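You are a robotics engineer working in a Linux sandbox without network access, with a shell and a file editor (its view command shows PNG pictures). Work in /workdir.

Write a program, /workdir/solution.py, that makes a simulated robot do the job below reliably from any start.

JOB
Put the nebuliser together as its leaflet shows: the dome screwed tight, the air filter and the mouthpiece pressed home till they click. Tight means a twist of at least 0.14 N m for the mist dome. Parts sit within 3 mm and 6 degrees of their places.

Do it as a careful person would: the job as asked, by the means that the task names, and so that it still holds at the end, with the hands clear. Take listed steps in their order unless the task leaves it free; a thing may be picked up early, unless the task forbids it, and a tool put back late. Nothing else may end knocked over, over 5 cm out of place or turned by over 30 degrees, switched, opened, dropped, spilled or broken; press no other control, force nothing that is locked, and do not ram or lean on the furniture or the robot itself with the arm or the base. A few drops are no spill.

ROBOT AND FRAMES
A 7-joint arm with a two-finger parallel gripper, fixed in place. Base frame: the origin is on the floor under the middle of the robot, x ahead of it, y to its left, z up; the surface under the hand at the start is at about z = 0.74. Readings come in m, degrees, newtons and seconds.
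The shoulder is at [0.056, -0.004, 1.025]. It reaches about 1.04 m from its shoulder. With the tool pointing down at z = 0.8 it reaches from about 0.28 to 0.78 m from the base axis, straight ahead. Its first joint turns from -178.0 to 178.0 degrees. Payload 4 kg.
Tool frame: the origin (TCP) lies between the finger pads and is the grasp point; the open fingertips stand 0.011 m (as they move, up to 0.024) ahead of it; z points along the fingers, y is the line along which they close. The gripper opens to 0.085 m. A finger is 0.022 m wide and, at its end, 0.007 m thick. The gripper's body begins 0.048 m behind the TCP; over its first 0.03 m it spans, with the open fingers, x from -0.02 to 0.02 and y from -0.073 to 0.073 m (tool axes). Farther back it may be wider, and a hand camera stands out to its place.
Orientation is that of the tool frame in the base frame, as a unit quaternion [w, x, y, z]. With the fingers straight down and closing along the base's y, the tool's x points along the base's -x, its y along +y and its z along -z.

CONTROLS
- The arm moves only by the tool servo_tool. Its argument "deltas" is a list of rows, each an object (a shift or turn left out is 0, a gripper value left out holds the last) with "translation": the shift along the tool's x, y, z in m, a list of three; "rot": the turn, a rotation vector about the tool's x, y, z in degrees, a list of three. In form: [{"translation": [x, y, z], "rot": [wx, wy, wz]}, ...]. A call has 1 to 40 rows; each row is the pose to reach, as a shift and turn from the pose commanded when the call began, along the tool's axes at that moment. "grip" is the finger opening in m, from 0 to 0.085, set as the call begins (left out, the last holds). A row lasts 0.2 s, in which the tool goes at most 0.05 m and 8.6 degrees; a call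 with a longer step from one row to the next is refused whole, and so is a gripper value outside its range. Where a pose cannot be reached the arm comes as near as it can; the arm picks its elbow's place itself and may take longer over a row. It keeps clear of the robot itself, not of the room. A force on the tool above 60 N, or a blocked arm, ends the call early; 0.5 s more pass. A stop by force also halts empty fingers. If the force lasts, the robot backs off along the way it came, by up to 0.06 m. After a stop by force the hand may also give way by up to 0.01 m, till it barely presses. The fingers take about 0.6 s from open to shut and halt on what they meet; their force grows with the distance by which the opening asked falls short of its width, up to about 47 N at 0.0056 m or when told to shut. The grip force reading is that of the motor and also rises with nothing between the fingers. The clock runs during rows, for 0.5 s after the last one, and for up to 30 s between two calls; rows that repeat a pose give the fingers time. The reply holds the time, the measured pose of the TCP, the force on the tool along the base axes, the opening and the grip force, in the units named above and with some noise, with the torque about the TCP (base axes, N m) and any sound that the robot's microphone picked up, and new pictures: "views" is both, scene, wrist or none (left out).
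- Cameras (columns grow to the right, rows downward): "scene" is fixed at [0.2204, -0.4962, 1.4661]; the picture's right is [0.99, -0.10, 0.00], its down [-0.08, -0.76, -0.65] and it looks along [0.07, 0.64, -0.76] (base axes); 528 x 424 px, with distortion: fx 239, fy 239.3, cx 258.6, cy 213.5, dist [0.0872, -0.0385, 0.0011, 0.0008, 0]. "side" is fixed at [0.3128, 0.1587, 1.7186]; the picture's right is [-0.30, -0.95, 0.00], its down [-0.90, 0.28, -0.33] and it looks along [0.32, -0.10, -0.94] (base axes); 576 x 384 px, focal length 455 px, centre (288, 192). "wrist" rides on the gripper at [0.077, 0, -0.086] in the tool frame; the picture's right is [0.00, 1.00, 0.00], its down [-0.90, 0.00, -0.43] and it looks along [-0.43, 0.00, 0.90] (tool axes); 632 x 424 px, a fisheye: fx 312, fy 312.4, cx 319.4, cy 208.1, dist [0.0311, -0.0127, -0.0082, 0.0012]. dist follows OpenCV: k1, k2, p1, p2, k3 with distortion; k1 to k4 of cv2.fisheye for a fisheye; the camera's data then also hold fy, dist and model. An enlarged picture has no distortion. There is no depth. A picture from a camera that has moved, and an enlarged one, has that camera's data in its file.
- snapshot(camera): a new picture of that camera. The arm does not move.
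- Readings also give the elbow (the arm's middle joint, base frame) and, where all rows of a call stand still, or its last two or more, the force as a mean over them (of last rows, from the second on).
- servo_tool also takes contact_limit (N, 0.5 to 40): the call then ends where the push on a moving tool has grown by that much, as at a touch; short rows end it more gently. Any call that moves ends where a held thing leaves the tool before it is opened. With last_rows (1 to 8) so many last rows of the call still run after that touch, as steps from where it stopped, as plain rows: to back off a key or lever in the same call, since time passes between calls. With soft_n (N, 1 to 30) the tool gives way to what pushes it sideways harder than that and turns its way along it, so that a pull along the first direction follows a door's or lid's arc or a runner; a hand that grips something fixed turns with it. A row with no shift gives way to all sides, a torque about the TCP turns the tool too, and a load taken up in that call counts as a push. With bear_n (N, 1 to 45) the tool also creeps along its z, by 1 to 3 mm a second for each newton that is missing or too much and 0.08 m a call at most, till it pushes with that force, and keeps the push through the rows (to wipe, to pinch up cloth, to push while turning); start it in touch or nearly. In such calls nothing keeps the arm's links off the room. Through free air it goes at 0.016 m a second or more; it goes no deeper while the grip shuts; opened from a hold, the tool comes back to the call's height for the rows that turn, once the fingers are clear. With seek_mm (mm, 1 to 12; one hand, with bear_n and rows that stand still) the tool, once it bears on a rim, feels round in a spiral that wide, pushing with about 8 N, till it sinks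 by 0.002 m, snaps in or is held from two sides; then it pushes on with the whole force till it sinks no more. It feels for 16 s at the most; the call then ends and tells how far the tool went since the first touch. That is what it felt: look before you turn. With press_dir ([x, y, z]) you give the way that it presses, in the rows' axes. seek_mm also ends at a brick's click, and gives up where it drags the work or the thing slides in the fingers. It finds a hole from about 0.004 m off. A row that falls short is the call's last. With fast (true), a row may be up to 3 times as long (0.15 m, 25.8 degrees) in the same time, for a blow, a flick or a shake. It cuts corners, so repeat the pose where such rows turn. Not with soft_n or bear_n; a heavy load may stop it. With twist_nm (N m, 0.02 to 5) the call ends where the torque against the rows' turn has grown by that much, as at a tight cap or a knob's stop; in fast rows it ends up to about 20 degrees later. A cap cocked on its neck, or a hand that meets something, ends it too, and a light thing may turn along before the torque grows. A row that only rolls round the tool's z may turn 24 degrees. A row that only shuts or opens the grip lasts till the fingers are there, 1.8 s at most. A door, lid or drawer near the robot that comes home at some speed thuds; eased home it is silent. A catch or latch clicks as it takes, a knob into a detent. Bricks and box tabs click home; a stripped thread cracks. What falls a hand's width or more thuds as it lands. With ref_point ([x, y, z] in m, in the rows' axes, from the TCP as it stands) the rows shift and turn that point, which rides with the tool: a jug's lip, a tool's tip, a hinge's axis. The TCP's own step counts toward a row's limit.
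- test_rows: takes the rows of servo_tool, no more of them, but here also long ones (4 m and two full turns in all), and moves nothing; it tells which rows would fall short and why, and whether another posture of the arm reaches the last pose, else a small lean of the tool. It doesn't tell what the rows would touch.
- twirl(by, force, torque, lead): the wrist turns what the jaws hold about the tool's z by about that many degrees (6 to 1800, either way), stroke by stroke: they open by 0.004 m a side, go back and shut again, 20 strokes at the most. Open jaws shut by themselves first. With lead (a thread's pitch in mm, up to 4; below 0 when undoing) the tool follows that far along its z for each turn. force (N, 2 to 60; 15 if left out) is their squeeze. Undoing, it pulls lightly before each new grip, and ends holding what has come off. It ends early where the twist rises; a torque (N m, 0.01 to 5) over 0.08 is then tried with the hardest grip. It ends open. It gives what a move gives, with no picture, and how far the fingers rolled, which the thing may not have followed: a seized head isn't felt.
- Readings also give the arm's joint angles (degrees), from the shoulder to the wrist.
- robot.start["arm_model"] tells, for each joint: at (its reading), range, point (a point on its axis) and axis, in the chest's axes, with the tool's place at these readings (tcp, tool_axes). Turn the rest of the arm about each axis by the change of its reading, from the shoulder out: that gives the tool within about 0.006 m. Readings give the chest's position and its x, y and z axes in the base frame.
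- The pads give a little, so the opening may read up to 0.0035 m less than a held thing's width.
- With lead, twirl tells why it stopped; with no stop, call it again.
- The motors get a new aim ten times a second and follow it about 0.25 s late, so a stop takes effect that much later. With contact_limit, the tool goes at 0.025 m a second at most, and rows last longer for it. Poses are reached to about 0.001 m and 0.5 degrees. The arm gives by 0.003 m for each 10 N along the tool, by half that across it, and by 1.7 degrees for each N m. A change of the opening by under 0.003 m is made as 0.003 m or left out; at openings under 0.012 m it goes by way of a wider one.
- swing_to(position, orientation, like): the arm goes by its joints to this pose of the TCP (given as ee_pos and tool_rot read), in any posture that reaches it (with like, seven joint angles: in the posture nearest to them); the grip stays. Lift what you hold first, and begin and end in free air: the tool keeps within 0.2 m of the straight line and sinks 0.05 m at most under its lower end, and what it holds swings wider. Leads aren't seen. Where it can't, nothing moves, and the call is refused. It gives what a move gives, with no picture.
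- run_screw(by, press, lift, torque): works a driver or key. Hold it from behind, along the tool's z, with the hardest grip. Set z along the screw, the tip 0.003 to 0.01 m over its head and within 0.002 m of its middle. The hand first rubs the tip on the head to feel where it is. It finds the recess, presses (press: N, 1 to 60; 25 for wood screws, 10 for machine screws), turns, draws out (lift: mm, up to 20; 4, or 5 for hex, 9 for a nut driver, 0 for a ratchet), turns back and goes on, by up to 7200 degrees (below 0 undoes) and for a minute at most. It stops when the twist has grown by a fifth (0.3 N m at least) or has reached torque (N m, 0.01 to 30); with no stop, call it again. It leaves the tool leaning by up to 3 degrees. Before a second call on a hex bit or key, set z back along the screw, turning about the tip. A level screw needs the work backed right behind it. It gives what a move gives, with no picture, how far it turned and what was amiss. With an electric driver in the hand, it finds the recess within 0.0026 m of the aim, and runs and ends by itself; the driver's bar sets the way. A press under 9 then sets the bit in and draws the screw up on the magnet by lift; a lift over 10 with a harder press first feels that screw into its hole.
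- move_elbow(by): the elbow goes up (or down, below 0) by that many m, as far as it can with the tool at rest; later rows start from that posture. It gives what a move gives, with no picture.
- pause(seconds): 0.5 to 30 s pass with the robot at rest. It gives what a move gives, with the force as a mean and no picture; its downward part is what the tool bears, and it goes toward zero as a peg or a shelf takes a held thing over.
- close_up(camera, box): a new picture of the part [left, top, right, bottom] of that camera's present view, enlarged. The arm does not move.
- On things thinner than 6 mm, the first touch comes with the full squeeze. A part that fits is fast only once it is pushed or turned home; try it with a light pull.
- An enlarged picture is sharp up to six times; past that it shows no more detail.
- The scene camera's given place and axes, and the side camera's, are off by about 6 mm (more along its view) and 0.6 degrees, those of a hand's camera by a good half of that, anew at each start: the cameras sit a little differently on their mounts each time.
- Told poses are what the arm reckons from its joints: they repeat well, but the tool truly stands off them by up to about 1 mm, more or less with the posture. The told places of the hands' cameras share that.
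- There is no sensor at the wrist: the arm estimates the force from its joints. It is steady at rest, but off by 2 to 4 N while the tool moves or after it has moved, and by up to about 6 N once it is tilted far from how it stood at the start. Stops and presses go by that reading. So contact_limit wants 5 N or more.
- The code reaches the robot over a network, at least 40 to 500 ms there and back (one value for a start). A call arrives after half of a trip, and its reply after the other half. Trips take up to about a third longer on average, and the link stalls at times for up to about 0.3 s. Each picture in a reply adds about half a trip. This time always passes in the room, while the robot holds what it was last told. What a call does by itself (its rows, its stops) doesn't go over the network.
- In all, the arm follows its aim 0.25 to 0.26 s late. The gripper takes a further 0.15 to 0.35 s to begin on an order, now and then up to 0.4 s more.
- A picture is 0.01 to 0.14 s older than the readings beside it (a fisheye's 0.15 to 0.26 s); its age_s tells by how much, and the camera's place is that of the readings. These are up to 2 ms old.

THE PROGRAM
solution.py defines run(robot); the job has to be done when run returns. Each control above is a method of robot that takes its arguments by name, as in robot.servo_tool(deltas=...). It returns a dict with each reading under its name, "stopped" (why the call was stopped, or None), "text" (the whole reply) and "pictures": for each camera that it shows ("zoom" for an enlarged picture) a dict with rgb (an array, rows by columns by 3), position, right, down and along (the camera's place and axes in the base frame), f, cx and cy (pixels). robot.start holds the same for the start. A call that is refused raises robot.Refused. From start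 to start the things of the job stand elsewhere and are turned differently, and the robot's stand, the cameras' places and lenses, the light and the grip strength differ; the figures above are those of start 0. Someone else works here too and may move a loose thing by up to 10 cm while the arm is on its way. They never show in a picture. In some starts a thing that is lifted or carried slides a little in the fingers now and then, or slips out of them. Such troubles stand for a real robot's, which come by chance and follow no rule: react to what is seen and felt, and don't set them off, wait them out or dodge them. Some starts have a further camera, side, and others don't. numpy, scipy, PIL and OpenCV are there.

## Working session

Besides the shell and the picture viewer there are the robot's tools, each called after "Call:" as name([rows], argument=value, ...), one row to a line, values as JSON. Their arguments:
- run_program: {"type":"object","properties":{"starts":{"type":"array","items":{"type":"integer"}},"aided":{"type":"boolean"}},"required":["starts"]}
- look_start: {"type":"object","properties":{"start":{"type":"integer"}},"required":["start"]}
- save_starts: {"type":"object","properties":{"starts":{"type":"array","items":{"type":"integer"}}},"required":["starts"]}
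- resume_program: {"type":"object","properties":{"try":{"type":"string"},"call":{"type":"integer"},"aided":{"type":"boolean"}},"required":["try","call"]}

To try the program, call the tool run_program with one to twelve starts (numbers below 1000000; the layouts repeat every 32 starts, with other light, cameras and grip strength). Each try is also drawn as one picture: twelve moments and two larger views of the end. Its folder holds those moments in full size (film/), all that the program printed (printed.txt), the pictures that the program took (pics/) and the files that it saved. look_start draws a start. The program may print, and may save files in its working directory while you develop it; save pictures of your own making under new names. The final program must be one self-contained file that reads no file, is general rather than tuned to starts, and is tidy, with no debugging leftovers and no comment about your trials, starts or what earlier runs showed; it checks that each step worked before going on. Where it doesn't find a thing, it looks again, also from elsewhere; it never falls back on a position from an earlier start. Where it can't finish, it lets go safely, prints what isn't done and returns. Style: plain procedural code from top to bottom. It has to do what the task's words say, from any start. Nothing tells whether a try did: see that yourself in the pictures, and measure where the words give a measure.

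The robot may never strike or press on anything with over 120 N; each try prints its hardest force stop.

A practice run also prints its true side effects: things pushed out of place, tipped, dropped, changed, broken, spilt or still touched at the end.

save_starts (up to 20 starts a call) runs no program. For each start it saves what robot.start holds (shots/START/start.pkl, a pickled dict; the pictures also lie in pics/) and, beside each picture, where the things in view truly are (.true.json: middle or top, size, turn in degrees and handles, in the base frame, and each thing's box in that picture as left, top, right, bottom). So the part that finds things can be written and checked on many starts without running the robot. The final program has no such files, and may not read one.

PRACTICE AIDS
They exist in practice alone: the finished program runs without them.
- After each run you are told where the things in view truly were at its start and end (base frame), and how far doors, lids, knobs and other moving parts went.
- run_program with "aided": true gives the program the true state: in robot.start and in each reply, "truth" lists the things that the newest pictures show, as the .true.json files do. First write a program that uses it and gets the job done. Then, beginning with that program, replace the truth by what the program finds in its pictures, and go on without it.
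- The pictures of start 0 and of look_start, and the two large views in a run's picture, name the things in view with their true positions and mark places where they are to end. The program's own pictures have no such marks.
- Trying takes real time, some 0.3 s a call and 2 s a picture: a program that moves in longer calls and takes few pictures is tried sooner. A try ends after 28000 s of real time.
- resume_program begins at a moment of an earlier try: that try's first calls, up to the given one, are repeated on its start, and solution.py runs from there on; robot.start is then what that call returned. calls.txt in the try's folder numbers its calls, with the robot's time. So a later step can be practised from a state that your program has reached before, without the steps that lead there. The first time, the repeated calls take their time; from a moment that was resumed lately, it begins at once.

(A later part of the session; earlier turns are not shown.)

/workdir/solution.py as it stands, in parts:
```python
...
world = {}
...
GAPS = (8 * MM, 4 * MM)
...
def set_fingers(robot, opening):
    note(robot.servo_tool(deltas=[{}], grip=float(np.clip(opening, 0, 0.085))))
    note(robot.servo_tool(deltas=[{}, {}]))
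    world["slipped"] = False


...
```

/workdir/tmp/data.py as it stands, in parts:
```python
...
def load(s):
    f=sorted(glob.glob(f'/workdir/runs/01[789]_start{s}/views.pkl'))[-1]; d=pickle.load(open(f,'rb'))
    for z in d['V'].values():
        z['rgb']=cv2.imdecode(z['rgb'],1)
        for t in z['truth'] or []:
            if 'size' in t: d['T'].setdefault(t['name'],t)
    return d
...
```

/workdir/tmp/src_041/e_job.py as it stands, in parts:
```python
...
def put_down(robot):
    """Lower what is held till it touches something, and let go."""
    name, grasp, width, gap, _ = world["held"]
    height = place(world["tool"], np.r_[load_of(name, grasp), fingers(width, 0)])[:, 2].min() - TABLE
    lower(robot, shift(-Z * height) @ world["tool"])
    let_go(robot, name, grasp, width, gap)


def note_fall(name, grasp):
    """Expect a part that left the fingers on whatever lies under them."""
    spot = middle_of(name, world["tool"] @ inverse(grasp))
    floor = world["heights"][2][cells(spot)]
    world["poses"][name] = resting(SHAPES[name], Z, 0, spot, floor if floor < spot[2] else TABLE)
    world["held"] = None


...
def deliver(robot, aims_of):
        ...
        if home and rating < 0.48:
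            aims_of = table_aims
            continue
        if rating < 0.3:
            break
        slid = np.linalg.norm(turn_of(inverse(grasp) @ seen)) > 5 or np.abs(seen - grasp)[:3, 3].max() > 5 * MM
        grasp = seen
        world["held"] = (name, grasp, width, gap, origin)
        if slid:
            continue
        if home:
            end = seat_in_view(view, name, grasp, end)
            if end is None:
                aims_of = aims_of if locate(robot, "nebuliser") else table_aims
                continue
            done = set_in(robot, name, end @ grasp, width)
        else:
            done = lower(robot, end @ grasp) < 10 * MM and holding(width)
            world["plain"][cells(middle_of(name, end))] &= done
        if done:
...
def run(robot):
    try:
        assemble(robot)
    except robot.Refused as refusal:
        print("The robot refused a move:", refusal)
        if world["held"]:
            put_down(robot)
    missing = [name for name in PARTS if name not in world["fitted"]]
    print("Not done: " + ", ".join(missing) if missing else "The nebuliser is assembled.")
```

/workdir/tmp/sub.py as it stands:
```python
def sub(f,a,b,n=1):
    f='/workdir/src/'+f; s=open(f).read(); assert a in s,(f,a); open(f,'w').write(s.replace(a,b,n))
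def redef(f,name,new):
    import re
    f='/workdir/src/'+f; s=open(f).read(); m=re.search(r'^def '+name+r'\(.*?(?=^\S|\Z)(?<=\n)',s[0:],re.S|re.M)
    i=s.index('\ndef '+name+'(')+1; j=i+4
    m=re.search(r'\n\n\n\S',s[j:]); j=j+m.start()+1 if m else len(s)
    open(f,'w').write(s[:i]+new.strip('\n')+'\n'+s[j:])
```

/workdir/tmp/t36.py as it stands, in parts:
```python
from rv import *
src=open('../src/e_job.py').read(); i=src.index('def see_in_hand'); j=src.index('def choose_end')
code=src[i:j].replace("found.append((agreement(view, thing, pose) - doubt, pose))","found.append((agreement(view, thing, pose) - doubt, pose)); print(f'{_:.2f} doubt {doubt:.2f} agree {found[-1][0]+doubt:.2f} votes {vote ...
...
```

Call:
run_program(starts=[70,71,72,73,74,75,76,77,78,79,80,81])

```text
start 70: the program ran to its end; ended at 994 s after 474 calls; force stops 0; side effects: none; picture: runs/041_start70/film.png
truly, at the start (base frame, m): nebuliser middle [0.681, -0.043, 0.781], turned -100.0 degrees; medicine cup middle [0.535, 0.094, 0.76], turned -133.0 degrees; mist baffle middle [0.631, 0.297, 0.754], turned 4.0 degrees; air filter middle [0.615, 0.123, 0.754], turned 53.0 degrees; mist dome middle [0.673, -0.228, 0.769], turned 11.0 degrees; mouthpiece middle [0.618, -0.29, 0.752], turned 105.0 degrees; drying peg middle [0.565, -0.23, 0.752], turned -90.0 degrees
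truly, at the end (base frame, m): nebuliser middle [0.681, -0.043, 0.781], turned -101.0 degrees; medicine cup middle [0.694, -0.005, 0.816], turned -146.0 degrees; mist baffle middle [0.694, -0.005, 0.843], turned -22.0 degrees; air filter middle [0.696, -0.105, 0.81], turned 41.0 degrees; mist dome middle [0.694, -0.005, 0.852], turned 118.0 degrees; mouthpiece middle [0.688, -0.003, 0.907], turned -101.0 degrees; drying peg middle [0.565, -0.23, 0.752], turned -90.0 degrees
The nebuliser is assembled.

start 71: the program ran to its end; ended at 921 s after 445 calls; force stops 0; side effects: none; picture: runs/041_start71/film.png
truly, at the start (base frame, m): nebuliser middle [0.565, -0.095, 0.781], turned 85.0 degrees; medicine cup middle [0.524, 0.313, 0.76], turned 166.0 degrees; mist baffle middle [0.677, 0.107, 0.754], turned 15.0 degrees; air filter middle [0.458, -0.197, 0.754], turned -72.0 degrees; mist dome middle [0.717, -0.021, 0.769], turned -30.0 degrees; mouthpiece middle [0.546, -0.394, 0.752], turned -101.0 degrees; drying peg middle [0.515, -0.28, 0.752], turned -90.0 degrees
truly, at the end (base frame, m): nebuliser middle [0.565, -0.095, 0.781], turned 84.0 degrees; medicine cup middle [0.555, -0.135, 0.816], turned 115.0 degrees; mist baffle middle [0.555, -0.134, 0.843], turned -36.0 degrees; air filter middle [0.545, -0.035, 0.81], turned -63.0 degrees; mist dome middle [0.556, -0.134, 0.852], turned 105.0 degrees; mouthpiece middle [0.562, -0.135, 0.907], turned 84.0 degrees; drying peg middle [0.515, -0.28, 0.752], turned -90.0 degrees
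The nebuliser is assembled.

start 72: the program ran to its end; ended at 1020 s after 462 calls; force stops 0; side effects: none; picture: runs/041_start72/film.png
truly, at the start (base frame, m): nebuliser middle [0.583, -0.108, 0.781], turned 165.0 degrees; medicine cup middle [0.683, 0.082, 0.76], turned -70.0 degrees; mist baffle middle [0.605, 0.076, 0.754], turned 35.0 degrees; air filter middle [0.488, 0.064, 0.754], turned 93.0 degrees; mist dome middle [0.714, -0.323, 0.769], turned 15.0 degrees; mouthpiece middle [0.512, -0.21, 0.752], turned 99.0 degrees; drying peg middle [0.515, -0.33, 0.752], turned -90.0 degrees
truly, at the end (base frame, m): nebuliser middle [0.583, -0.107, 0.781], turned 164.0 degrees; medicine cup middle [0.62, -0.124, 0.816], turned -86.0 degrees; mist baffle middle [0.62, -0.123, 0.843], turned 20.0 degrees; air filter middle [0.52, -0.116, 0.81], turned 78.0 degrees; mist dome middle [0.62, -0.123, 0.852], turned 84.0 degrees; mouthpiece middle [0.622, -0.117, 0.906], turned 164.0 degrees
The nebuliser is assembled.

start 73: the program ran to its end; ended at 862 s after 463 calls; force stops 0; side effects: none; picture: runs/041_start73/film.png
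truly, at the start (base frame, m): nebuliser middle [0.617, 0.006, 0.781], turned 68.0 degrees; medicine cup middle [0.733, 0.261, 0.76], turned -69.0 degrees; mist baffle middle [0.778, 0.142, 0.754], turned -88.0 degrees; air filter middle [0.761, -0.043, 0.754], turned 162.0 degrees; mist dome middle [0.731, -0.255, 0.769], turned 53.0 degrees; mouthpiece middle [0.579, -0.24, 0.754], turned 96.0 degrees
truly, at the end (base frame, m): nebuliser middle [0.618, 0.006, 0.781], turned 66.0 degrees; medicine cup middle [0.598, -0.028, 0.816], turned -63.0 degrees; mist baffle middle [0.597, -0.028, 0.843], turned -83.0 degrees; air filter middle [0.619, 0.07, 0.81], turned 168.0 degrees; mist dome middle [0.597, -0.028, 0.852], turned -100.0 degrees; mouthpiece middle [0.603, -0.031, 0.906], turned 66.0 degrees; drying peg middle [0.565, -0.18, 0.752], turned -90.0 degrees
The nebuliser is assembled.

start 74: the program ran to its end; ended at 938 s after 461 calls; force stops 0; side effects: none; picture: runs/041_start74/film.png
truly, at the start (base frame, m): nebuliser middle [0.584, -0.03, 0.781], turned -20.0 degrees; medicine cup middle [0.547, 0.124, 0.76], turned 79.0 degrees; mist baffle middle [0.688, 0.121, 0.754], turned 118.0 degrees; air filter middle [0.498, 0.204, 0.754], turned -35.0 degrees; mist dome middle [0.63, -0.207, 0.769], turned 102.0 degrees; mouthpiece middle [0.444, -0.341, 0.752], turned 109.0 degrees; drying peg middle [0.515, -0.28, 0.752], turned -90.0 degrees
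truly, at the end (base frame, m): nebuliser middle [0.583, -0.03, 0.781], turned -21.0 degrees; medicine cup middle [0.548, -0.01, 0.816], turned 55.0 degrees; mist baffle middle [0.548, -0.01, 0.843], turned 98.0 degrees; air filter middle [0.647, -0.026, 0.81], turned -56.0 degrees; mist dome middle [0.548, -0.011, 0.852], turned 113.0 degrees; mouthpiece middle [0.545, -0.017, 0.907], turned -20.0 degrees; drying peg middle [0.515, -0.28, 0.752], turned -90.0 degrees
The nebuliser is assembled.

start 75: the program ran to its end; ended at 1190 s after 530 calls; force stops 0; side effects: none; picture: runs/041_start75/film.png
truly, at the start (base frame, m): nebuliser middle [0.578, 0.025, 0.781], turned 152.0 degrees; medicine cup middle [0.542, 0.274, 0.76], turned -92.0 degrees; mist baffle middle [0.414, -0.027, 0.754], turned -90.0 degrees; air filter middle [0.412, 0.088, 0.754], turned 66.0 degrees; mist dome middle [0.504, -0.126, 0.769], turned 139.0 degrees; mouthpiece middle [0.642, -0.157, 0.752], turned -101.0 degrees; drying peg middle [0.465, -0.23, 0.752], turned -90.0 degrees
truly, at the end (base frame, m): nebuliser middle [0.578, 0.025, 0.781], turned 152.0 degrees; medicine cup middle [0.612, 0.002, 0.816], turned -124.0 degrees; mist baffle middle [0.612, 0.003, 0.843], turned -125.0 degrees; air filter middle [0.515, 0.03, 0.81], turned 85.0 degrees; mist dome middle [0.611, 0.002, 0.852], turned -143.0 degrees; mouthpiece middle [0.614, 0.008, 0.906], turned 152.0 degrees; drying peg middle [0.465, -0.23, 0.752], turned -90.0 degrees
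The nebuliser is assembled.

start 76: the program ran to its end; ended at 894 s after 436 calls; force stops 0; side effects: none; picture: runs/041_start76/film.png
truly, at the start (base frame, m): nebuliser middle [0.662, -0.253, 0.781], turned 84.0 degrees; medicine cup middle [0.745, 0.177, 0.76], turned 80.0 degrees; mist baffle middle [0.485, 0.234, 0.754], turned 169.0 degrees; air filter middle [0.57, 0.141, 0.754], turned -150.0 degrees; mist dome middle [0.617, -0.05, 0.769], turned -175.0 degrees; mouthpiece middle [0.71, 0.018, 0.752], turned -74.0 degrees; drying peg middle [0.515, -0.23, 0.752], turned -90.0 degrees
truly, at the end (base frame, m): nebuliser middle [0.661, -0.253, 0.781], turned 82.0 degrees; medicine cup middle [0.651, -0.292, 0.816], turned 46.0 degrees; mist baffle middle [0.652, -0.291, 0.843], turned 86.0 degrees; air filter middle [0.643, -0.192, 0.81], turned 157.0 degrees; mist dome middle [0.651, -0.292, 0.852], turned -99.0 degrees; mouthpiece middle [0.658, -0.293, 0.906], turned 81.0 degrees; drying peg middle [0.515, -0.23, 0.752], turned -90.0 degrees
The nebuliser is assembled.

start 77: the program ran to its end; ended at 929 s after 454 calls; force stops 0; side effects: none; picture: runs/041_start77/film.png
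truly, at the start (base frame, m): nebuliser middle [0.552, -0.029, 0.781], turned -87.0 degrees; medicine cup middle [0.483, 0.347, 0.76], turned -127.0 degrees; mist baffle middle [0.526, 0.166, 0.754], turned 79.0 degrees; air filter middle [0.588, 0.224, 0.754], turned 52.0 degrees; mist dome middle [0.65, -0.251, 0.769], turned -165.0 degrees; mouthpiece middle [0.661, 0.068, 0.752], turned 175.0 degrees; drying peg middle [0.515, -0.18, 0.752], turned -90.0 degrees
truly, at the end (base frame, m): nebuliser middle [0.552, -0.029, 0.781], turned -88.0 degrees; medicine cup middle [0.556, 0.011, 0.816], turned -110.0 degrees; mist baffle middle [0.556, 0.012, 0.843], turned 97.0 degrees; air filter middle [0.58, -0.086, 0.81], turned -14.0 degrees; mist dome middle [0.555, 0.011, 0.852], turned -129.0 degrees; mouthpiece middle [0.548, 0.011, 0.907], turned -88.0 degrees; drying peg middle [0.515, -0.18, 0.752], turned -90.0 degrees
The nebuliser is assembled.

start 78: the program ran to its end; ended at 1048 s after 523 calls; force stops 0; side effects: none; picture: runs/041_start78/film.png
truly, at the start (base frame, m): nebuliser middle [0.607, 0.0, 0.781], turned -106.0 degrees; medicine cup middle [0.611, 0.341, 0.76], turned 61.0 degrees; mist baffle middle [0.671, 0.213, 0.754], turned 96.0 degrees; air filter middle [0.604, 0.266, 0.754], turned -24.0 degrees; mist dome middle [0.754, -0.256, 0.769], turned 99.0 degrees; mouthpiece middle [0.617, -0.235, 0.752], turned 34.0 degrees; drying peg middle [0.565, -0.18, 0.752], turned -90.0 degrees
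truly, at the end (base frame, m): nebuliser middle [0.607, 0.0, 0.781], turned -110.0 degrees; medicine cup middle [0.625, 0.036, 0.816], turned 47.0 degrees; mist baffle middle [0.625, 0.036, 0.843], turned 77.0 degrees; air filter middle [0.612, -0.063, 0.81], turned -30.0 degrees; mist dome middle [0.625, 0.036, 0.852], turned -109.0 degrees; mouthpiece middle [0.618, 0.039, 0.907], turned -110.0 degrees; drying peg middle [0.565, -0.18, 0.752], turned -90.0 degrees
The nebuliser is assembled.

start 79: the program ran to its end; ended at 848 s after 423 calls; force stops 0; side effects: none; picture: runs/041_start79/film.png
truly, at the start (base frame, m): nebuliser middle [0.713, 0.059, 0.781], turned -76.0 degrees; medicine cup middle [0.581, 0.21, 0.76], turned -91.0 degrees; mist baffle middle [0.556, 0.057, 0.754], turned 4.0 degrees; air filter middle [0.584, -0.162, 0.754], turned 57.0 degrees; mist dome middle [0.667, -0.184, 0.769], turned -114.0 degrees; mouthpiece middle [0.487, -0.032, 0.752], turned 91.0 degrees; drying peg middle [0.565, -0.28, 0.752], turned -90.0 degrees
truly, at the end (base frame, m): nebuliser middle [0.713, 0.059, 0.781], turned -77.0 degrees; medicine cup middle [0.71, 0.099, 0.816], turned -64.0 degrees; mist baffle middle [0.71, 0.099, 0.843], turned -28.0 degrees; air filter middle [0.752, 0.008, 0.81], turned 58.0 degrees; mist dome middle [0.71, 0.099, 0.852], turned -32.0 degrees; mouthpiece middle [0.703, 0.098, 0.906], turned -78.0 degrees
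The nebuliser is assembled.

start 80: the program ran to its end; ended at 919 s after 433 calls; force stops 0; side effects: none; picture: runs/041_start80/film.png
truly, at the start (base frame, m): nebuliser middle [0.687, -0.035, 0.781], turned -45.0 degrees; medicine cup middle [0.59, 0.145, 0.76], turned -1.0 degrees; mist baffle middle [0.747, 0.234, 0.754], turned -170.0 degrees; air filter middle [0.736, 0.136, 0.754], turned 22.0 degrees; mist dome middle [0.609, -0.315, 0.769], turned 66.0 degrees; mouthpiece middle [0.67, -0.311, 0.752], turned 134.0 degrees; drying peg middle [0.615, -0.23, 0.752], turned -90.0 degrees
truly, at the end (base frame, m): nebuliser middle [0.686, -0.036, 0.781], turned -47.0 degrees; medicine cup middle [0.663, -0.003, 0.816], turned -33.0 degrees; mist baffle middle [0.663, -0.003, 0.843], turned 158.0 degrees; air filter middle [0.745, -0.06, 0.81], turned 5.0 degrees; mist dome middle [0.663, -0.003, 0.852], turned 89.0 degrees; mouthpiece middle [0.658, -0.008, 0.906], turned -47.0 degrees; drying peg middle [0.615, -0.23, 0.752], turned -90.0 degrees
The nebuliser is assembled.

start 81: the program ran to its end; ended at 873 s after 458 calls; force stops 0; side effects: none; picture: runs/041_start81/film.png
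truly, at the start (base frame, m): nebuliser middle [0.589, -0.137, 0.781], turned 13.0 degrees; medicine cup middle [0.671, 0.128, 0.76], turned 35.0 degrees; mist baffle middle [0.527, 0.046, 0.754], turned -18.0 degrees; air filter middle [0.593, -0.015, 0.754], turned -19.0 degrees; mist dome middle [0.726, -0.315, 0.769], turned -5.0 degrees; mouthpiece middle [0.62, -0.372, 0.752], turned 33.0 degrees; drying peg middle [0.515, -0.33, 0.752], turned -90.0 degrees
truly, at the end (base frame, m): nebuliser middle [0.588, -0.14, 0.781], turned 10.0 degrees; medicine cup middle [0.548, -0.142, 0.816], turned 45.0 degrees; mist baffle middle [0.547, -0.141, 0.843], turned -8.0 degrees; air filter middle [0.641, -0.104, 0.81], turned -9.0 degrees; mist dome middle [0.548, -0.141, 0.852], turned 117.0 degrees; mouthpiece middle [0.549, -0.148, 0.906], turned 10.0 degrees
The nebuliser is assembled.
```

```bash
cd /workdir/tmp && python - <<'E'
from sub import *
sub('e_job.py','''    """Expect a part that left the fingers on whatever lies under them."""
''','''    """Expect a part that left the fingers on whatever lies under them."""
    print(f"The {name} slipped out of the fingers; looking for it.")
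''')
sub('e_job.py','''        if slid:
            continue
''','''        if slid:
            print(f"The {name} slid in the fingers; aiming anew.")
            continue
''')
sub('e_job.py','''        if world["held"]:
            put_down(robot)
    missing''','''        if world["held"]:
            put_down(robot)
        else:
            set_fingers(robot, world["opening"] + 2 * GAPS[1])
    missing''')
E
cd /workdir && diff -r tmp/src_041 src; ./build.sh && rm -rf tmp/src_042 && cp -r src tmp/src_042 && md5sum solution.py
```

```text
diff -r tmp/src_041/e_job.py src/e_job.py
247a248
>     print(f"The {name} slipped out of the fingers; looking for it.")
289a291
>             print(f"The {name} slid in the fingers; aiming anew.")
428a431,432
>         else:
>             set_fingers(robot, world["opening"] + 2 * GAPS[1])
1621 solution.py
a80bfa11a7039df41c9a725acde7ee5a  solution.py
```

Call:
run_program(starts=[82,83,84,85,86,87,88,89,90,91,92,93])

```text
start 82: the program ran to its end; ended at 1000 s after 542 calls; force stops 0; side effects: none; picture: runs/042_start82/film.png
truly, at the start (base frame, m): nebuliser middle [0.669, 0.006, 0.781], turned -15.0 degrees; medicine cup middle [0.921, 0.32, 0.76], turned 98.0 degrees; mist baffle middle [0.687, 0.301, 0.754], turned -142.0 degrees; air filter middle [0.774, 0.144, 0.754], turned 174.0 degrees; mist dome middle [0.623, 0.183, 0.769], turned -81.0 degrees; mouthpiece middle [0.581, -0.225, 0.752], turned 35.0 degrees
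truly, at the end (base frame, m): nebuliser middle [0.668, 0.006, 0.781], turned -16.0 degrees; medicine cup middle [0.631, 0.022, 0.816], turned 8.0 degrees; mist baffle middle [0.631, 0.023, 0.843], turned -158.0 degrees; air filter middle [0.731, 0.015, 0.81], turned 159.0 degrees; mist dome middle [0.631, 0.022, 0.852], turned 120.0 degrees; mouthpiece middle [0.629, 0.015, 0.907], turned -17.0 degrees; drying peg middle [0.615, -0.18, 0.752], turned -90.0 degrees
The nebuliser is assembled.

start 83: the program ran to its end; ended at 1213 s after 547 calls; force stops 0; side effects: none; picture: runs/042_start83/film.png
truly, at the start (base frame, m): nebuliser middle [0.602, -0.011, 0.781], turned 165.0 degrees; medicine cup middle [0.647, 0.2, 0.76], turned 4.0 degrees; mist baffle middle [0.834, 0.308, 0.754], turned 49.0 degrees; air filter middle [0.544, 0.16, 0.754], turned 131.0 degrees; mist dome middle [0.691, -0.166, 0.769], turned 140.0 degrees; mouthpiece middle [0.717, -0.036, 0.755], turned 160.0 degrees; drying peg middle [0.565, -0.18, 0.752], turned -90.0 degrees
truly, at the end (base frame, m): nebuliser middle [0.603, -0.011, 0.781], turned 164.0 degrees; medicine cup middle [0.64, -0.027, 0.816], turned -11.0 degrees; mist baffle middle [0.64, -0.026, 0.843], turned -48.0 degrees; air filter middle [0.54, -0.02, 0.81], turned 116.0 degrees; mist dome middle [0.64, -0.026, 0.852], turned 149.0 degrees; mouthpiece middle [0.641, -0.02, 0.907], turned 165.0 degrees; drying peg middle [0.565, -0.18, 0.752], turned -90.0 degrees
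The nebuliser is assembled.

start 84: the program ran to its end; ended at 948 s after 468 calls; force stops 0; side effects: none; picture: runs/042_start84/film.png
truly, at the start (base frame, m): nebuliser middle [0.748, 0.111, 0.781], turned 90.0 degrees; medicine cup middle [0.586, 0.234, 0.76], turned 145.0 degrees; mist baffle middle [0.666, 0.321, 0.754], turned -146.0 degrees; air filter middle [0.614, 0.403, 0.754], turned -50.0 degrees; mist dome middle [0.706, -0.149, 0.769], turned 85.0 degrees; mouthpiece middle [0.59, 0.048, 0.752], turned -88.0 degrees; drying peg middle [0.615, -0.18, 0.752], turned -90.0 degrees
truly, at the end (base frame, m): nebuliser middle [0.748, 0.111, 0.781], turned 89.0 degrees; medicine cup middle [0.743, 0.072, 0.816], turned 143.0 degrees; mist baffle middle [0.743, 0.072, 0.843], turned -147.0 degrees; air filter middle [0.723, 0.17, 0.81], turned -66.0 degrees; mist dome middle [0.742, 0.071, 0.852], turned 85.0 degrees; mouthpiece middle [0.749, 0.071, 0.907], turned 89.0 degrees; drying peg middle [0.615, -0.18, 0.752], turned -90.0 degrees
The nebuliser is assembled.

start 85: the program ran to its end; ended at 1020 s after 463 calls; force stops 0; side effects: none; picture: runs/042_start85/film.png
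truly, at the start (base frame, m): nebuliser middle [0.641, -0.138, 0.781], turned 8.0 degrees; medicine cup middle [0.552, 0.182, 0.76], turned 157.0 degrees; mist baffle middle [0.608, 0.084, 0.754], turned 87.0 degrees; air filter middle [0.611, -0.013, 0.754], turned 49.0 degrees; mist dome middle [0.734, -0.297, 0.769], turned -147.0 degrees; mouthpiece middle [0.508, -0.424, 0.752], turned -177.0 degrees; drying peg middle [0.6, -0.344, 0.752], turned -104.0 degrees
truly, at the end (base frame, m): nebuliser middle [0.641, -0.137, 0.781], turned 6.0 degrees; medicine cup middle [0.6, -0.137, 0.816], turned 164.0 degrees; mist baffle middle [0.6, -0.137, 0.843], turned 93.0 degrees; air filter middle [0.696, -0.105, 0.81], turned 86.0 degrees; mist dome middle [0.6, -0.136, 0.852], turned 126.0 degrees; mouthpiece middle [0.601, -0.143, 0.907], turned 6.0 degrees
The nebuliser is assembled.

start 86: the program ran to its end; ended at 1017 s after 510 calls; force stops 0; side effects: none; picture: runs/042_start86/film.png
truly, at the start (base frame, m): nebuliser middle [0.603, 0.095, 0.781], turned 118.0 degrees; medicine cup middle [0.558, 0.328, 0.76], turned -34.0 degrees; mist baffle middle [0.678, 0.353, 0.754], turned -3.0 degrees; air filter middle [0.571, 0.248, 0.754], turned 148.0 degrees; mist dome middle [0.566, -0.249, 0.769], turned 4.0 degrees; mouthpiece middle [0.64, -0.089, 0.755], turned -68.0 degrees; yellow lead middle [0.592, 0.517, 0.743]; blue lead middle [0.697, 0.424, 0.743]; yellow plug middle [0.698, 0.491, 0.746], turned -90.0 degrees; yellow plug middle [0.698, 0.543, 0.746], turned -90.0 degrees
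truly, at the end (base frame, m): nebuliser middle [0.603, 0.095, 0.781], turned 117.0 degrees; medicine cup middle [0.617, 0.056, 0.816], turned -56.0 degrees; mist baffle middle [0.617, 0.057, 0.843], turned -50.0 degrees; air filter middle [0.553, 0.134, 0.81], turned 85.0 degrees; mist dome middle [0.617, 0.057, 0.852], turned 84.0 degrees; mouthpiece middle [0.623, 0.06, 0.907], turned 119.0 degrees; drying peg middle [0.664, -0.149, 0.752], turned -93.0 degrees
The mist dome slid in the fingers; aiming anew.
The nebuliser is assembled.

start 87: the program ran to its end; ended at 1301 s after 633 calls; force stops 0; side effects: none; picture: runs/042_start87/film.png
truly, at the start (base frame, m): nebuliser middle [0.583, 0.03, 0.781], turned 177.0 degrees; medicine cup middle [0.633, 0.177, 0.76], turned 158.0 degrees; mist baffle middle [0.693, 0.332, 0.754], turned -92.0 degrees; air filter middle [0.512, 0.138, 0.754], turned -117.0 degrees; mist dome middle [0.608, -0.244, 0.769], turned 116.0 degrees; mouthpiece middle [0.656, -0.162, 0.752], turned 162.0 degrees; drying peg middle [0.515, -0.18, 0.752], turned -90.0 degrees; nebuliser leaflet middle [0.85, -0.005, 0.873], turned -92.0 degrees
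truly, at the end (base frame, m): nebuliser middle [0.584, 0.03, 0.781], turned 177.0 degrees; medicine cup middle [0.625, 0.023, 0.816], turned 157.0 degrees; mist baffle middle [0.624, 0.024, 0.843], turned -108.0 degrees; air filter middle [0.525, 0.007, 0.81], turned 150.0 degrees; mist dome middle [0.624, 0.023, 0.852], turned 133.0 degrees; mouthpiece middle [0.624, 0.03, 0.907], turned 177.0 degrees; drying peg middle [0.515, -0.18, 0.752], turned -90.0 degrees
The mouthpiece slipped out of the fingers; looking for it.
The mouthpiece slipped out of the fingers; looking for it.
The mouthpiece slipped out of the fingers; looking for it.
The nebuliser is assembled.

start 88: the program ran to its end; ended at 847 s after 429 calls; force stops 0; side effects: none; picture: runs/042_start88/film.png
truly, at the start (base frame, m): nebuliser middle [0.688, -0.071, 0.781], turned -92.0 degrees; medicine cup middle [0.742, 0.147, 0.76], turned 79.0 degrees; mist baffle middle [0.666, 0.193, 0.754], turned 90.0 degrees; air filter middle [0.684, 0.353, 0.754], turned 77.0 degrees; mist dome middle [0.542, -0.275, 0.769], turned -83.0 degrees; mouthpiece middle [0.545, 0.144, 0.752], turned 166.0 degrees; drying peg middle [0.565, -0.18, 0.752], turned -90.0 degrees; nebuliser leaflet middle [0.919, -0.009, 0.873], turned -92.0 degrees
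truly, at the end (base frame, m): nebuliser middle [0.688, -0.07, 0.781], turned -92.0 degrees; medicine cup middle [0.695, -0.031, 0.816], turned 32.0 degrees; mist baffle middle [0.695, -0.03, 0.843], turned 103.0 degrees; air filter middle [0.711, -0.129, 0.81], turned 29.0 degrees; mist dome middle [0.695, -0.03, 0.852], turned -137.0 degrees; mouthpiece middle [0.688, -0.03, 0.907], turned -92.0 degrees; drying peg middle [0.565, -0.18, 0.752], turned -90.0 degrees
The nebuliser is assembled.

start 89: the program ran to its end; ended at 1064 s after 543 calls; force stops 0; side effects: none; picture: runs/042_start89/film.png
truly, at the start (base frame, m): nebuliser middle [0.573, -0.08, 0.781], turned 89.0 degrees; medicine cup middle [0.771, 0.053, 0.76], turned 83.0 degrees; mist baffle middle [0.566, 0.222, 0.754], turned -168.0 degrees; air filter middle [0.667, 0.126, 0.754], turned -56.0 degrees; mist dome middle [0.765, -0.032, 0.769], turned -15.0 degrees; mouthpiece middle [0.607, 0.108, 0.752], turned 22.0 degrees; drying peg middle [0.565, -0.23, 0.752], turned -90.0 degrees
truly, at the end (base frame, m): nebuliser middle [0.572, -0.083, 0.781], turned 84.0 degrees; medicine cup middle [0.564, -0.123, 0.816], turned 92.0 degrees; mist baffle middle [0.564, -0.123, 0.843], turned 142.0 degrees; air filter middle [0.552, -0.023, 0.81], turned -47.0 degrees; mist dome middle [0.563, -0.123, 0.852], turned -134.0 degrees; mouthpiece middle [0.57, -0.123, 0.907], turned 84.0 degrees; drying peg middle [0.565, -0.23, 0.752], turned -90.0 degrees
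The nebuliser is assembled.

start 90: the program ran to its end; ended at 992 s after 453 calls; force stops 0; side effects: none; picture: runs/042_start90/film.png
truly, at the start (base frame, m): nebuliser middle [0.529, 0.026, 0.781], turned 150.0 degrees; medicine cup middle [0.559, 0.264, 0.76], turned 37.0 degrees; mist baffle middle [0.434, 0.219, 0.754], turned 88.0 degrees; air filter middle [0.524, 0.175, 0.754], turned 72.0 degrees; mist dome middle [0.654, -0.229, 0.769], turned 167.0 degrees; mouthpiece middle [0.638, -0.115, 0.752], turned 13.0 degrees; drying peg middle [0.465, -0.23, 0.752], turned -90.0 degrees
truly, at the end (base frame, m): nebuliser middle [0.53, 0.026, 0.781], turned 149.0 degrees; medicine cup middle [0.562, 0.001, 0.816], turned 7.0 degrees; mist baffle middle [0.561, 0.001, 0.843], turned 57.0 degrees; air filter middle [0.466, 0.034, 0.81], turned 42.0 degrees; mist dome middle [0.561, 0.001, 0.852], turned 104.0 degrees; mouthpiece middle [0.565, 0.007, 0.906], turned 149.0 degrees; drying peg middle [0.465, -0.23, 0.752], turned -90.0 degrees
The nebuliser is assembled.

start 91: the program ran to its end; ended at 1027 s after 494 calls; force stops 0; side effects: none; picture: runs/042_start91/film.png
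truly, at the start (base frame, m): nebuliser middle [0.563, -0.064, 0.781], turned -100.0 degrees; medicine cup middle [0.678, 0.158, 0.76], turned 60.0 degrees; mist baffle middle [0.602, 0.209, 0.754], turned 6.0 degrees; air filter middle [0.644, 0.083, 0.754], turned 82.0 degrees; mist dome middle [0.641, -0.35, 0.769], turned -121.0 degrees; mouthpiece middle [0.686, -0.061, 0.752], turned -137.0 degrees; drying peg middle [0.515, -0.28, 0.752], turned -90.0 degrees
truly, at the end (base frame, m): nebuliser middle [0.562, -0.063, 0.781], turned -102.0 degrees; medicine cup middle [0.577, -0.025, 0.816], turned 58.0 degrees; mist baffle middle [0.577, -0.026, 0.843], turned 11.0 degrees; air filter middle [0.576, -0.125, 0.81], turned 16.0 degrees; mist dome middle [0.576, -0.025, 0.852], turned -158.0 degrees; mouthpiece middle [0.569, -0.024, 0.906], turned -103.0 degrees; drying peg middle [0.515, -0.28, 0.752], turned -90.0 degrees
The mouthpiece slid in the fingers; aiming anew.
The nebuliser is assembled.

start 92: the program ran to its end; ended at 1190 s after 605 calls; force stops 0; side effects: none; picture: runs/042_start92/film.png
truly, at the start (base frame, m): nebuliser middle [0.682, 0.065, 0.781], turned -108.0 degrees; medicine cup middle [0.526, -0.031, 0.76], turned -111.0 degrees; mist baffle middle [0.627, 0.241, 0.754], turned -149.0 degrees; air filter middle [0.6, 0.388, 0.754], turned -151.0 degrees; mist dome middle [0.623, -0.129, 0.769], turned -50.0 degrees; mouthpiece middle [0.588, -0.259, 0.757], turned 1.0 degrees; yellow lead middle [0.592, 0.467, 0.743]; blue lead middle [0.697, 0.374, 0.743]; yellow plug middle [0.698, 0.441, 0.746], turned -90.0 degrees
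truly, at the end (base frame, m): nebuliser middle [0.682, 0.066, 0.781], turned -109.0 degrees; medicine cup middle [0.7, 0.102, 0.816], turned -131.0 degrees; mist baffle middle [0.7, 0.103, 0.843], turned -142.0 degrees; air filter middle [0.688, 0.003, 0.81], turned 145.0 degrees; mist dome middle [0.7, 0.102, 0.852], turned 4.0 degrees; mouthpiece middle [0.693, 0.104, 0.907], turned -109.0 degrees
The nebuliser is assembled.

start 93: the program ran to its end; ended at 1098 s after 521 calls; force stops 0; side effects: none; picture: runs/042_start93/film.png
truly, at the start (base frame, m): nebuliser middle [0.67, -0.035, 0.781], turned -87.0 degrees; medicine cup middle [0.748, 0.163, 0.76], turned 62.0 degrees; mist baffle middle [0.648, 0.144, 0.754], turned -14.0 degrees; air filter middle [0.585, 0.243, 0.754], turned -160.0 degrees; mist dome middle [0.633, -0.224, 0.769], turned -104.0 degrees; mouthpiece middle [0.555, -0.069, 0.752], turned -53.0 degrees; yellow lead middle [0.592, 0.367, 0.743]; blue lead middle [0.697, 0.274, 0.743]; yellow plug middle [0.698, 0.341, 0.746], turned -90.0 degrees; yellow plug middle [0.698, 0.393, 0.746], turned -90.0 degrees; blue plug middle [0.803, 0.249, 0.746], turned -90.0 degrees; blue plug middle [0.803, 0.301, 0.746], turned -90.0 degrees
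truly, at the end (base frame, m): nebuliser middle [0.67, -0.035, 0.781], turned -88.0 degrees; medicine cup middle [0.674, 0.006, 0.816], turned 34.0 degrees; mist baffle middle [0.674, 0.006, 0.843], turned 3.0 degrees; air filter middle [0.698, -0.092, 0.81], turned 157.0 degrees; mist dome middle [0.674, 0.005, 0.852], turned 137.0 degrees; mouthpiece middle [0.667, 0.005, 0.906], turned -88.0 degrees
The mouthpiece slid in the fingers; aiming anew.
The nebuliser is assembled.
```

```bash
cd /workdir; python - <<'E'
import glob,json
for f in glob.glob('shots/22/pics/*.true.json'):
    d=json.load(open(f))
    items=d if isinstance(d,list) else d.get('things',d)
    for t in (items if isinstance(items,list) else items.values()):
        if 'peg' in str(t.get('name','')) or 'mouthpiece' in str(t.get('name','')): print(f,{k:v for k,v in t.items() if k!='box'})
E
md5sum solution.py
```

```text
shots/22/pics/000_wrist.true.json {'name': 'mouthpiece', 'centre': [0.64, -0.089, 0.755], 'size': [0.026, 0.042, 0.061], 'yaw': -68.0, 'tilt': 111, 'foot_top_z': [0.725, 0.785]}
shots/22/pics/000_wrist.true.json {'name': 'drying peg', 'centre': [0.664, -0.149, 0.752], 'size': [0.07, 0.07, 0.024], 'yaw': -93.0, 'tilt': 0, 'foot_top_z': [0.74, 0.764]}
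shots/22/pics/000_side.true.json {'name': 'mouthpiece', 'centre': [0.64, -0.089, 0.755], 'size': [0.026, 0.042, 0.061], 'yaw': -68.0, 'tilt': 111, 'foot_top_z': [0.725, 0.785]}
shots/22/pics/000_side.true.json {'name': 'drying peg', 'centre': [0.664, -0.149, 0.752], 'size': [0.07, 0.07, 0.024], 'yaw': -93.0, 'tilt': 0, 'foot_top_z': [0.74, 0.764]}
shots/22/pics/000_scene.true.json {'name': 'mouthpiece', 'centre': [0.64, -0.089, 0.755], 'size': [0.026, 0.042, 0.061], 'yaw': -68.0, 'tilt': 111, 'foot_top_z': [0.725, 0.785]}
shots/22/pics/000_scene.true.json {'name': 'drying peg', 'centre': [0.664, -0.149, 0.752], 'size': [0.07, 0.07, 0.024], 'yaw': -93.0, 'tilt': 0, 'foot_top_z': [0.74, 0.764]}
a80bfa11a7039df41c9a725acde7ee5a  solution.py
```

Call:
run_program(starts=[94,95,96,97,98,99,100,101,102,103,104,105])

```text
start 94: the program ran to its end; ended at 947 s after 465 calls; force stops 0; side effects: none; picture: runs/043_start94/film.png
truly, at the start (base frame, m): nebuliser middle [0.545, -0.158, 0.781], turned -62.0 degrees; medicine cup middle [0.431, 0.032, 0.76], turned -21.0 degrees; mist baffle middle [0.652, 0.185, 0.754], turned -98.0 degrees; air filter middle [0.498, 0.069, 0.754], turned -52.0 degrees; mist dome middle [0.619, -0.352, 0.769], turned 106.0 degrees; mouthpiece middle [0.422, -0.275, 0.752], turned -70.0 degrees
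truly, at the end (base frame, m): nebuliser middle [0.546, -0.157, 0.781], turned -63.0 degrees; medicine cup middle [0.533, -0.119, 0.816], turned -69.0 degrees; mist baffle middle [0.533, -0.119, 0.843], turned -162.0 degrees; air filter middle [0.595, -0.197, 0.81], turned -101.0 degrees; mist dome middle [0.532, -0.119, 0.852], turned 27.0 degrees; mouthpiece middle [0.526, -0.122, 0.907], turned -63.0 degrees
The nebuliser is assembled.

start 95: the program ran to its end; ended at 928 s after 480 calls; force stops 0; side effects: none; picture: runs/043_start95/film.png
truly, at the start (base frame, m): nebuliser middle [0.553, -0.091, 0.781], turned 13.0 degrees; medicine cup middle [0.549, 0.122, 0.76], turned 22.0 degrees; mist baffle middle [0.687, 0.162, 0.754], turned 163.0 degrees; air filter middle [0.615, 0.181, 0.754], turned 149.0 degrees; mist dome middle [0.713, -0.066, 0.769], turned 83.0 degrees; mouthpiece middle [0.679, -0.186, 0.752], turned -175.0 degrees; yellow lead middle [0.542, 0.417, 0.743]; blue lead middle [0.647, 0.324, 0.743]; yellow plug middle [0.648, 0.391, 0.746], turned -90.0 degrees; yellow plug middle [0.648, 0.443, 0.746], turned -90.0 degrees; blue plug middle [0.753, 0.299, 0.746], turned -90.0 degrees; blue plug middle [0.753, 0.351, 0.746], turned -90.0 degrees
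truly, at the end (base frame, m): nebuliser middle [0.552, -0.091, 0.781], turned 12.0 degrees; medicine cup middle [0.512, -0.094, 0.816], turned 33.0 degrees; mist baffle middle [0.512, -0.094, 0.843], turned 174.0 degrees; air filter middle [0.604, -0.054, 0.81], turned 161.0 degrees; mist dome middle [0.512, -0.095, 0.852], turned 57.0 degrees; mouthpiece middle [0.513, -0.101, 0.907], turned 12.0 degrees; drying peg middle [0.515, -0.28, 0.752], turned -90.0 degrees
The nebuliser is assembled.

start 96: the program ran to its end; ended at 895 s after 468 calls; force stops 0; side effects: none; picture: runs/043_start96/film.png
truly, at the start (base frame, m): nebuliser middle [0.716, -0.053, 0.781], turned 94.0 degrees; medicine cup middle [0.678, 0.336, 0.76], turned 165.0 degrees; mist baffle middle [0.766, 0.23, 0.754], turned -80.0 degrees; air filter middle [0.6, 0.28, 0.754], turned -18.0 degrees; mist dome middle [0.542, 0.062, 0.769], turned 134.0 degrees; mouthpiece middle [0.623, -0.236, 0.752], turned 157.0 degrees; drying peg middle [0.565, -0.18, 0.752], turned -90.0 degrees
truly, at the end (base frame, m): nebuliser middle [0.717, -0.053, 0.781], turned 91.0 degrees; medicine cup middle [0.713, -0.093, 0.816], turned 122.0 degrees; mist baffle middle [0.713, -0.092, 0.843], turned -123.0 degrees; air filter middle [0.69, 0.005, 0.81], turned -17.0 degrees; mist dome middle [0.713, -0.093, 0.852], turned 123.0 degrees; mouthpiece middle [0.72, -0.093, 0.907], turned 91.0 degrees; drying peg middle [0.565, -0.18, 0.752], turned -90.0 degrees
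The nebuliser is assembled.

start 97: the program ran to its end; ended at 959 s after 493 calls; force stops 0; side effects: none; picture: runs/043_start97/film.png
truly, at the start (base frame, m): nebuliser middle [0.645, -0.11, 0.781], turned -90.0 degrees; medicine cup middle [0.727, 0.157, 0.76], turned -65.0 degrees; mist baffle middle [0.564, 0.33, 0.754], turned -63.0 degrees; air filter middle [0.531, -0.048, 0.754], turned -124.0 degrees; mist dome middle [0.698, -0.276, 0.769], turned 121.0 degrees; mouthpiece middle [0.731, -0.135, 0.752], turned 146.0 degrees; drying peg middle [0.565, -0.28, 0.752], turned -90.0 degrees
truly, at the end (base frame, m): nebuliser middle [0.645, -0.11, 0.781], turned -90.0 degrees; medicine cup middle [0.65, -0.07, 0.816], turned -108.0 degrees; mist baffle middle [0.65, -0.069, 0.843], turned -108.0 degrees; air filter middle [0.671, -0.168, 0.81], turned -149.0 degrees; mist dome middle [0.65, -0.07, 0.852], turned 180.0 degrees; mouthpiece middle [0.643, -0.07, 0.907], turned -90.0 degrees
The nebuliser is assembled.

start 98: the program ran to its end; ended at 821 s after 456 calls; force stops 0; side effects: none; picture: runs/043_start98/film.png
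truly, at the start (base frame, m): nebuliser middle [0.535, -0.097, 0.781], turned -87.0 degrees; medicine cup middle [0.651, 0.1, 0.76], turned -170.0 degrees; mist baffle middle [0.508, 0.222, 0.754], turned 4.0 degrees; air filter middle [0.658, 0.011, 0.754], turned -152.0 degrees; mist dome middle [0.639, -0.296, 0.769], turned 48.0 degrees; mouthpiece middle [0.464, -0.361, 0.752], turned -157.0 degrees; drying peg middle [0.485, -0.271, 0.752], turned -124.0 degrees; nebuliser leaflet middle [0.832, -0.025, 0.873], turned -93.0 degrees
truly, at the end (base frame, m): nebuliser middle [0.534, -0.097, 0.781], turned -88.0 degrees; medicine cup middle [0.539, -0.058, 0.816], turned 147.0 degrees; mist baffle middle [0.539, -0.058, 0.843], turned -39.0 degrees; air filter middle [0.562, -0.154, 0.81], turned 128.0 degrees; mist dome middle [0.538, -0.057, 0.852], turned 76.0 degrees; mouthpiece middle [0.531, -0.057, 0.907], turned -88.0 degrees; drying peg middle [0.485, -0.271, 0.752], turned -124.0 degrees
The nebuliser is assembled.

start 99: the program ran to its end; ended at 1027 s after 527 calls; force stops 0; side effects: none; picture: runs/043_start99/film.png
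truly, at the start (base frame, m): nebuliser middle [0.637, -0.067, 0.781], turned -44.0 degrees; medicine cup middle [0.626, 0.224, 0.76], turned -74.0 degrees; mist baffle middle [0.716, 0.127, 0.754], turned -30.0 degrees; air filter middle [0.639, 0.106, 0.754], turned -18.0 degrees; mist dome middle [0.682, -0.338, 0.769], turned -53.0 degrees; mouthpiece middle [0.687, -0.3, 0.752], turned -114.0 degrees; drying peg middle [0.565, -0.28, 0.752], turned -90.0 degrees
truly, at the end (base frame, m): nebuliser middle [0.637, -0.067, 0.781], turned -47.0 degrees; medicine cup middle [0.614, -0.035, 0.816], turned -106.0 degrees; mist baffle middle [0.614, -0.035, 0.843], turned -63.0 degrees; air filter middle [0.696, -0.092, 0.81], turned -35.0 degrees; mist dome middle [0.614, -0.034, 0.852], turned 90.0 degrees; mouthpiece middle [0.609, -0.039, 0.907], turned -47.0 degrees
The mist dome slid in the fingers; aiming anew.
The nebuliser is assembled.

start 100: the program ran to its end; ended at 1277 s after 556 calls; force stops 0; side effects: none; picture: runs/043_start100/film.png
truly, at the start (base frame, m): nebuliser middle [0.586, -0.004, 0.781], turned 92.0 degrees; medicine cup middle [0.711, 0.134, 0.76], turned 126.0 degrees; mist baffle middle [0.593, 0.312, 0.754], turned -66.0 degrees; air filter middle [0.74, 0.014, 0.754], turned 105.0 degrees; mist dome middle [0.718, -0.216, 0.769], turned -12.0 degrees; mouthpiece middle [0.498, 0.103, 0.752], turned -112.0 degrees; drying peg middle [0.515, -0.18, 0.752], turned -90.0 degrees
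truly, at the end (base frame, m): nebuliser middle [0.578, -0.015, 0.781], turned 90.0 degrees; medicine cup middle [0.574, -0.055, 0.816], turned 84.0 degrees; mist baffle middle [0.575, -0.055, 0.843], turned -103.0 degrees; air filter middle [0.552, 0.043, 0.81], turned 117.0 degrees; mist dome middle [0.573, -0.055, 0.852], turned 137.0 degrees; mouthpiece middle [0.581, -0.055, 0.907], turned 91.0 degrees; drying peg middle [0.515, -0.18, 0.752], turned -90.0 degrees
The mist baffle slipped out of the fingers; looking for it.
The mouthpiece slid in the fingers; aiming anew.
The nebuliser is assembled.

start 101: the program ran to its end; ended at 1177 s after 527 calls; force stops 0; side effects: none; picture: runs/043_start101/film.png
truly, at the start (base frame, m): nebuliser middle [0.536, -0.036, 0.781], turned 161.0 degrees; medicine cup middle [0.565, 0.135, 0.76], turned 30.0 degrees; mist baffle middle [0.564, 0.295, 0.754], turned -1.0 degrees; air filter middle [0.649, 0.274, 0.754], turned 150.0 degrees; mist dome middle [0.645, -0.287, 0.769], turned -24.0 degrees; mouthpiece middle [0.66, -0.228, 0.752], turned -99.0 degrees; blue lead middle [0.597, 0.374, 0.743]; yellow lead middle [0.492, 0.467, 0.743]
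truly, at the end (base frame, m): nebuliser middle [0.536, -0.037, 0.781], turned 159.0 degrees; medicine cup middle [0.572, -0.056, 0.816], turned 14.0 degrees; mist baffle middle [0.572, -0.056, 0.843], turned -21.0 degrees; air filter middle [0.473, -0.041, 0.81], turned 115.0 degrees; mist dome middle [0.572, -0.055, 0.852], turned -99.0 degrees; mouthpiece middle [0.574, -0.049, 0.907], turned 159.0 degrees; drying peg middle [0.465, -0.23, 0.752], turned -90.0 degrees; nebuliser leaflet middle [0.792, 0.007, 0.873], turned -90.0 degrees
The nebuliser is assembled.

start 102: the program ran to its end; ended at 942 s after 496 calls; force stops 0; side effects: none; picture: runs/043_start102/film.png
truly, at the start (base frame, m): nebuliser middle [0.681, -0.043, 0.781], turned -100.0 degrees; medicine cup middle [0.535, 0.094, 0.76], turned -133.0 degrees; mist baffle middle [0.631, 0.297, 0.754], turned 4.0 degrees; air filter middle [0.615, 0.123, 0.754], turned 53.0 degrees; mist dome middle [0.673, -0.228, 0.769], turned 11.0 degrees; mouthpiece middle [0.618, -0.29, 0.752], turned 105.0 degrees
truly, at the end (base frame, m): nebuliser middle [0.681, -0.043, 0.781], turned -102.0 degrees; medicine cup middle [0.694, -0.005, 0.816], turned -136.0 degrees; mist baffle middle [0.695, -0.005, 0.843], turned -3.0 degrees; air filter middle [0.694, -0.105, 0.81], turned 30.0 degrees; mist dome middle [0.694, -0.005, 0.852], turned 173.0 degrees; mouthpiece middle [0.687, -0.003, 0.907], turned -103.0 degrees; drying peg middle [0.565, -0.23, 0.752], turned -90.0 degrees
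The mist baffle slipped out of the fingers; looking for it.
The mist dome slid in the fingers; aiming anew.
The nebuliser is assembled.

start 103: the program ran to its end; ended at 1084 s after 572 calls; force stops 0; side effects: none; picture: runs/043_start103/film.png
truly, at the start (base frame, m): nebuliser middle [0.565, -0.095, 0.781], turned 85.0 degrees; medicine cup middle [0.524, 0.313, 0.76], turned 166.0 degrees; mist baffle middle [0.677, 0.107, 0.754], turned 15.0 degrees; air filter middle [0.458, -0.197, 0.754], turned -72.0 degrees; mist dome middle [0.717, -0.021, 0.769], turned -30.0 degrees; mouthpiece middle [0.546, -0.394, 0.752], turned -101.0 degrees
truly, at the end (base frame, m): nebuliser middle [0.565, -0.096, 0.781], turned 84.0 degrees; medicine cup middle [0.557, -0.135, 0.816], turned 115.0 degrees; mist baffle middle [0.556, -0.136, 0.843], turned -36.0 degrees; air filter middle [0.545, -0.035, 0.81], turned -53.0 degrees; mist dome middle [0.556, -0.135, 0.852], turned -141.0 degrees; mouthpiece middle [0.563, -0.136, 0.907], turned 83.0 degrees; drying peg middle [0.515, -0.28, 0.752], turned -90.0 degrees
The mouthpiece slipped out of the fingers; looking for it.
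The nebuliser is assembled.

start 104: the program ran to its end; ended at 1107 s after 495 calls; force stops 0; side effects: none; picture: runs/043_start104/film.png
truly, at the start (base frame, m): nebuliser middle [0.583, -0.108, 0.781], turned 165.0 degrees; medicine cup middle [0.683, 0.082, 0.76], turned -70.0 degrees; mist baffle middle [0.605, 0.076, 0.754], turned 35.0 degrees; air filter middle [0.488, 0.064, 0.754], turned 93.0 degrees; mist dome middle [0.714, -0.323, 0.769], turned 15.0 degrees; mouthpiece middle [0.512, -0.21, 0.752], turned 99.0 degrees; drying peg middle [0.515, -0.33, 0.752], turned -90.0 degrees
truly, at the end (base frame, m): nebuliser middle [0.583, -0.105, 0.781], turned 160.0 degrees; medicine cup middle [0.619, -0.124, 0.816], turned -90.0 degrees; mist baffle middle [0.619, -0.124, 0.843], turned 16.0 degrees; air filter middle [0.52, -0.11, 0.81], turned -2.0 degrees; mist dome middle [0.619, -0.124, 0.852], turned 78.0 degrees; mouthpiece middle [0.622, -0.117, 0.906], turned 160.0 degrees
The nebuliser is assembled.

start 105: the program ran to its end; ended at 956 s after 522 calls; force stops 1, the hardest at 60 N; side effects: none; picture: runs/043_start105/film.png
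truly, at the start (base frame, m): nebuliser middle [0.617, 0.006, 0.781], turned 68.0 degrees; medicine cup middle [0.733, 0.261, 0.76], turned -69.0 degrees; mist baffle middle [0.778, 0.142, 0.754], turned -88.0 degrees; air filter middle [0.761, -0.043, 0.754], turned 162.0 degrees; mist dome middle [0.731, -0.255, 0.769], turned 53.0 degrees; mouthpiece middle [0.579, -0.24, 0.754], turned 96.0 degrees
truly, at the end (base frame, m): nebuliser middle [0.647, -0.024, 0.781], turned 66.0 degrees; medicine cup middle [0.627, -0.059, 0.816], turned -76.0 degrees; mist baffle middle [0.627, -0.059, 0.843], turned -112.0 degrees; air filter middle [0.647, 0.039, 0.81], turned -160.0 degrees; mist dome middle [0.627, -0.059, 0.852], turned 157.0 degrees; mouthpiece middle [0.633, -0.062, 0.907], turned 66.0 degrees; drying peg middle [0.565, -0.18, 0.752], turned -90.0 degrees
The nebuliser is assembled.
```

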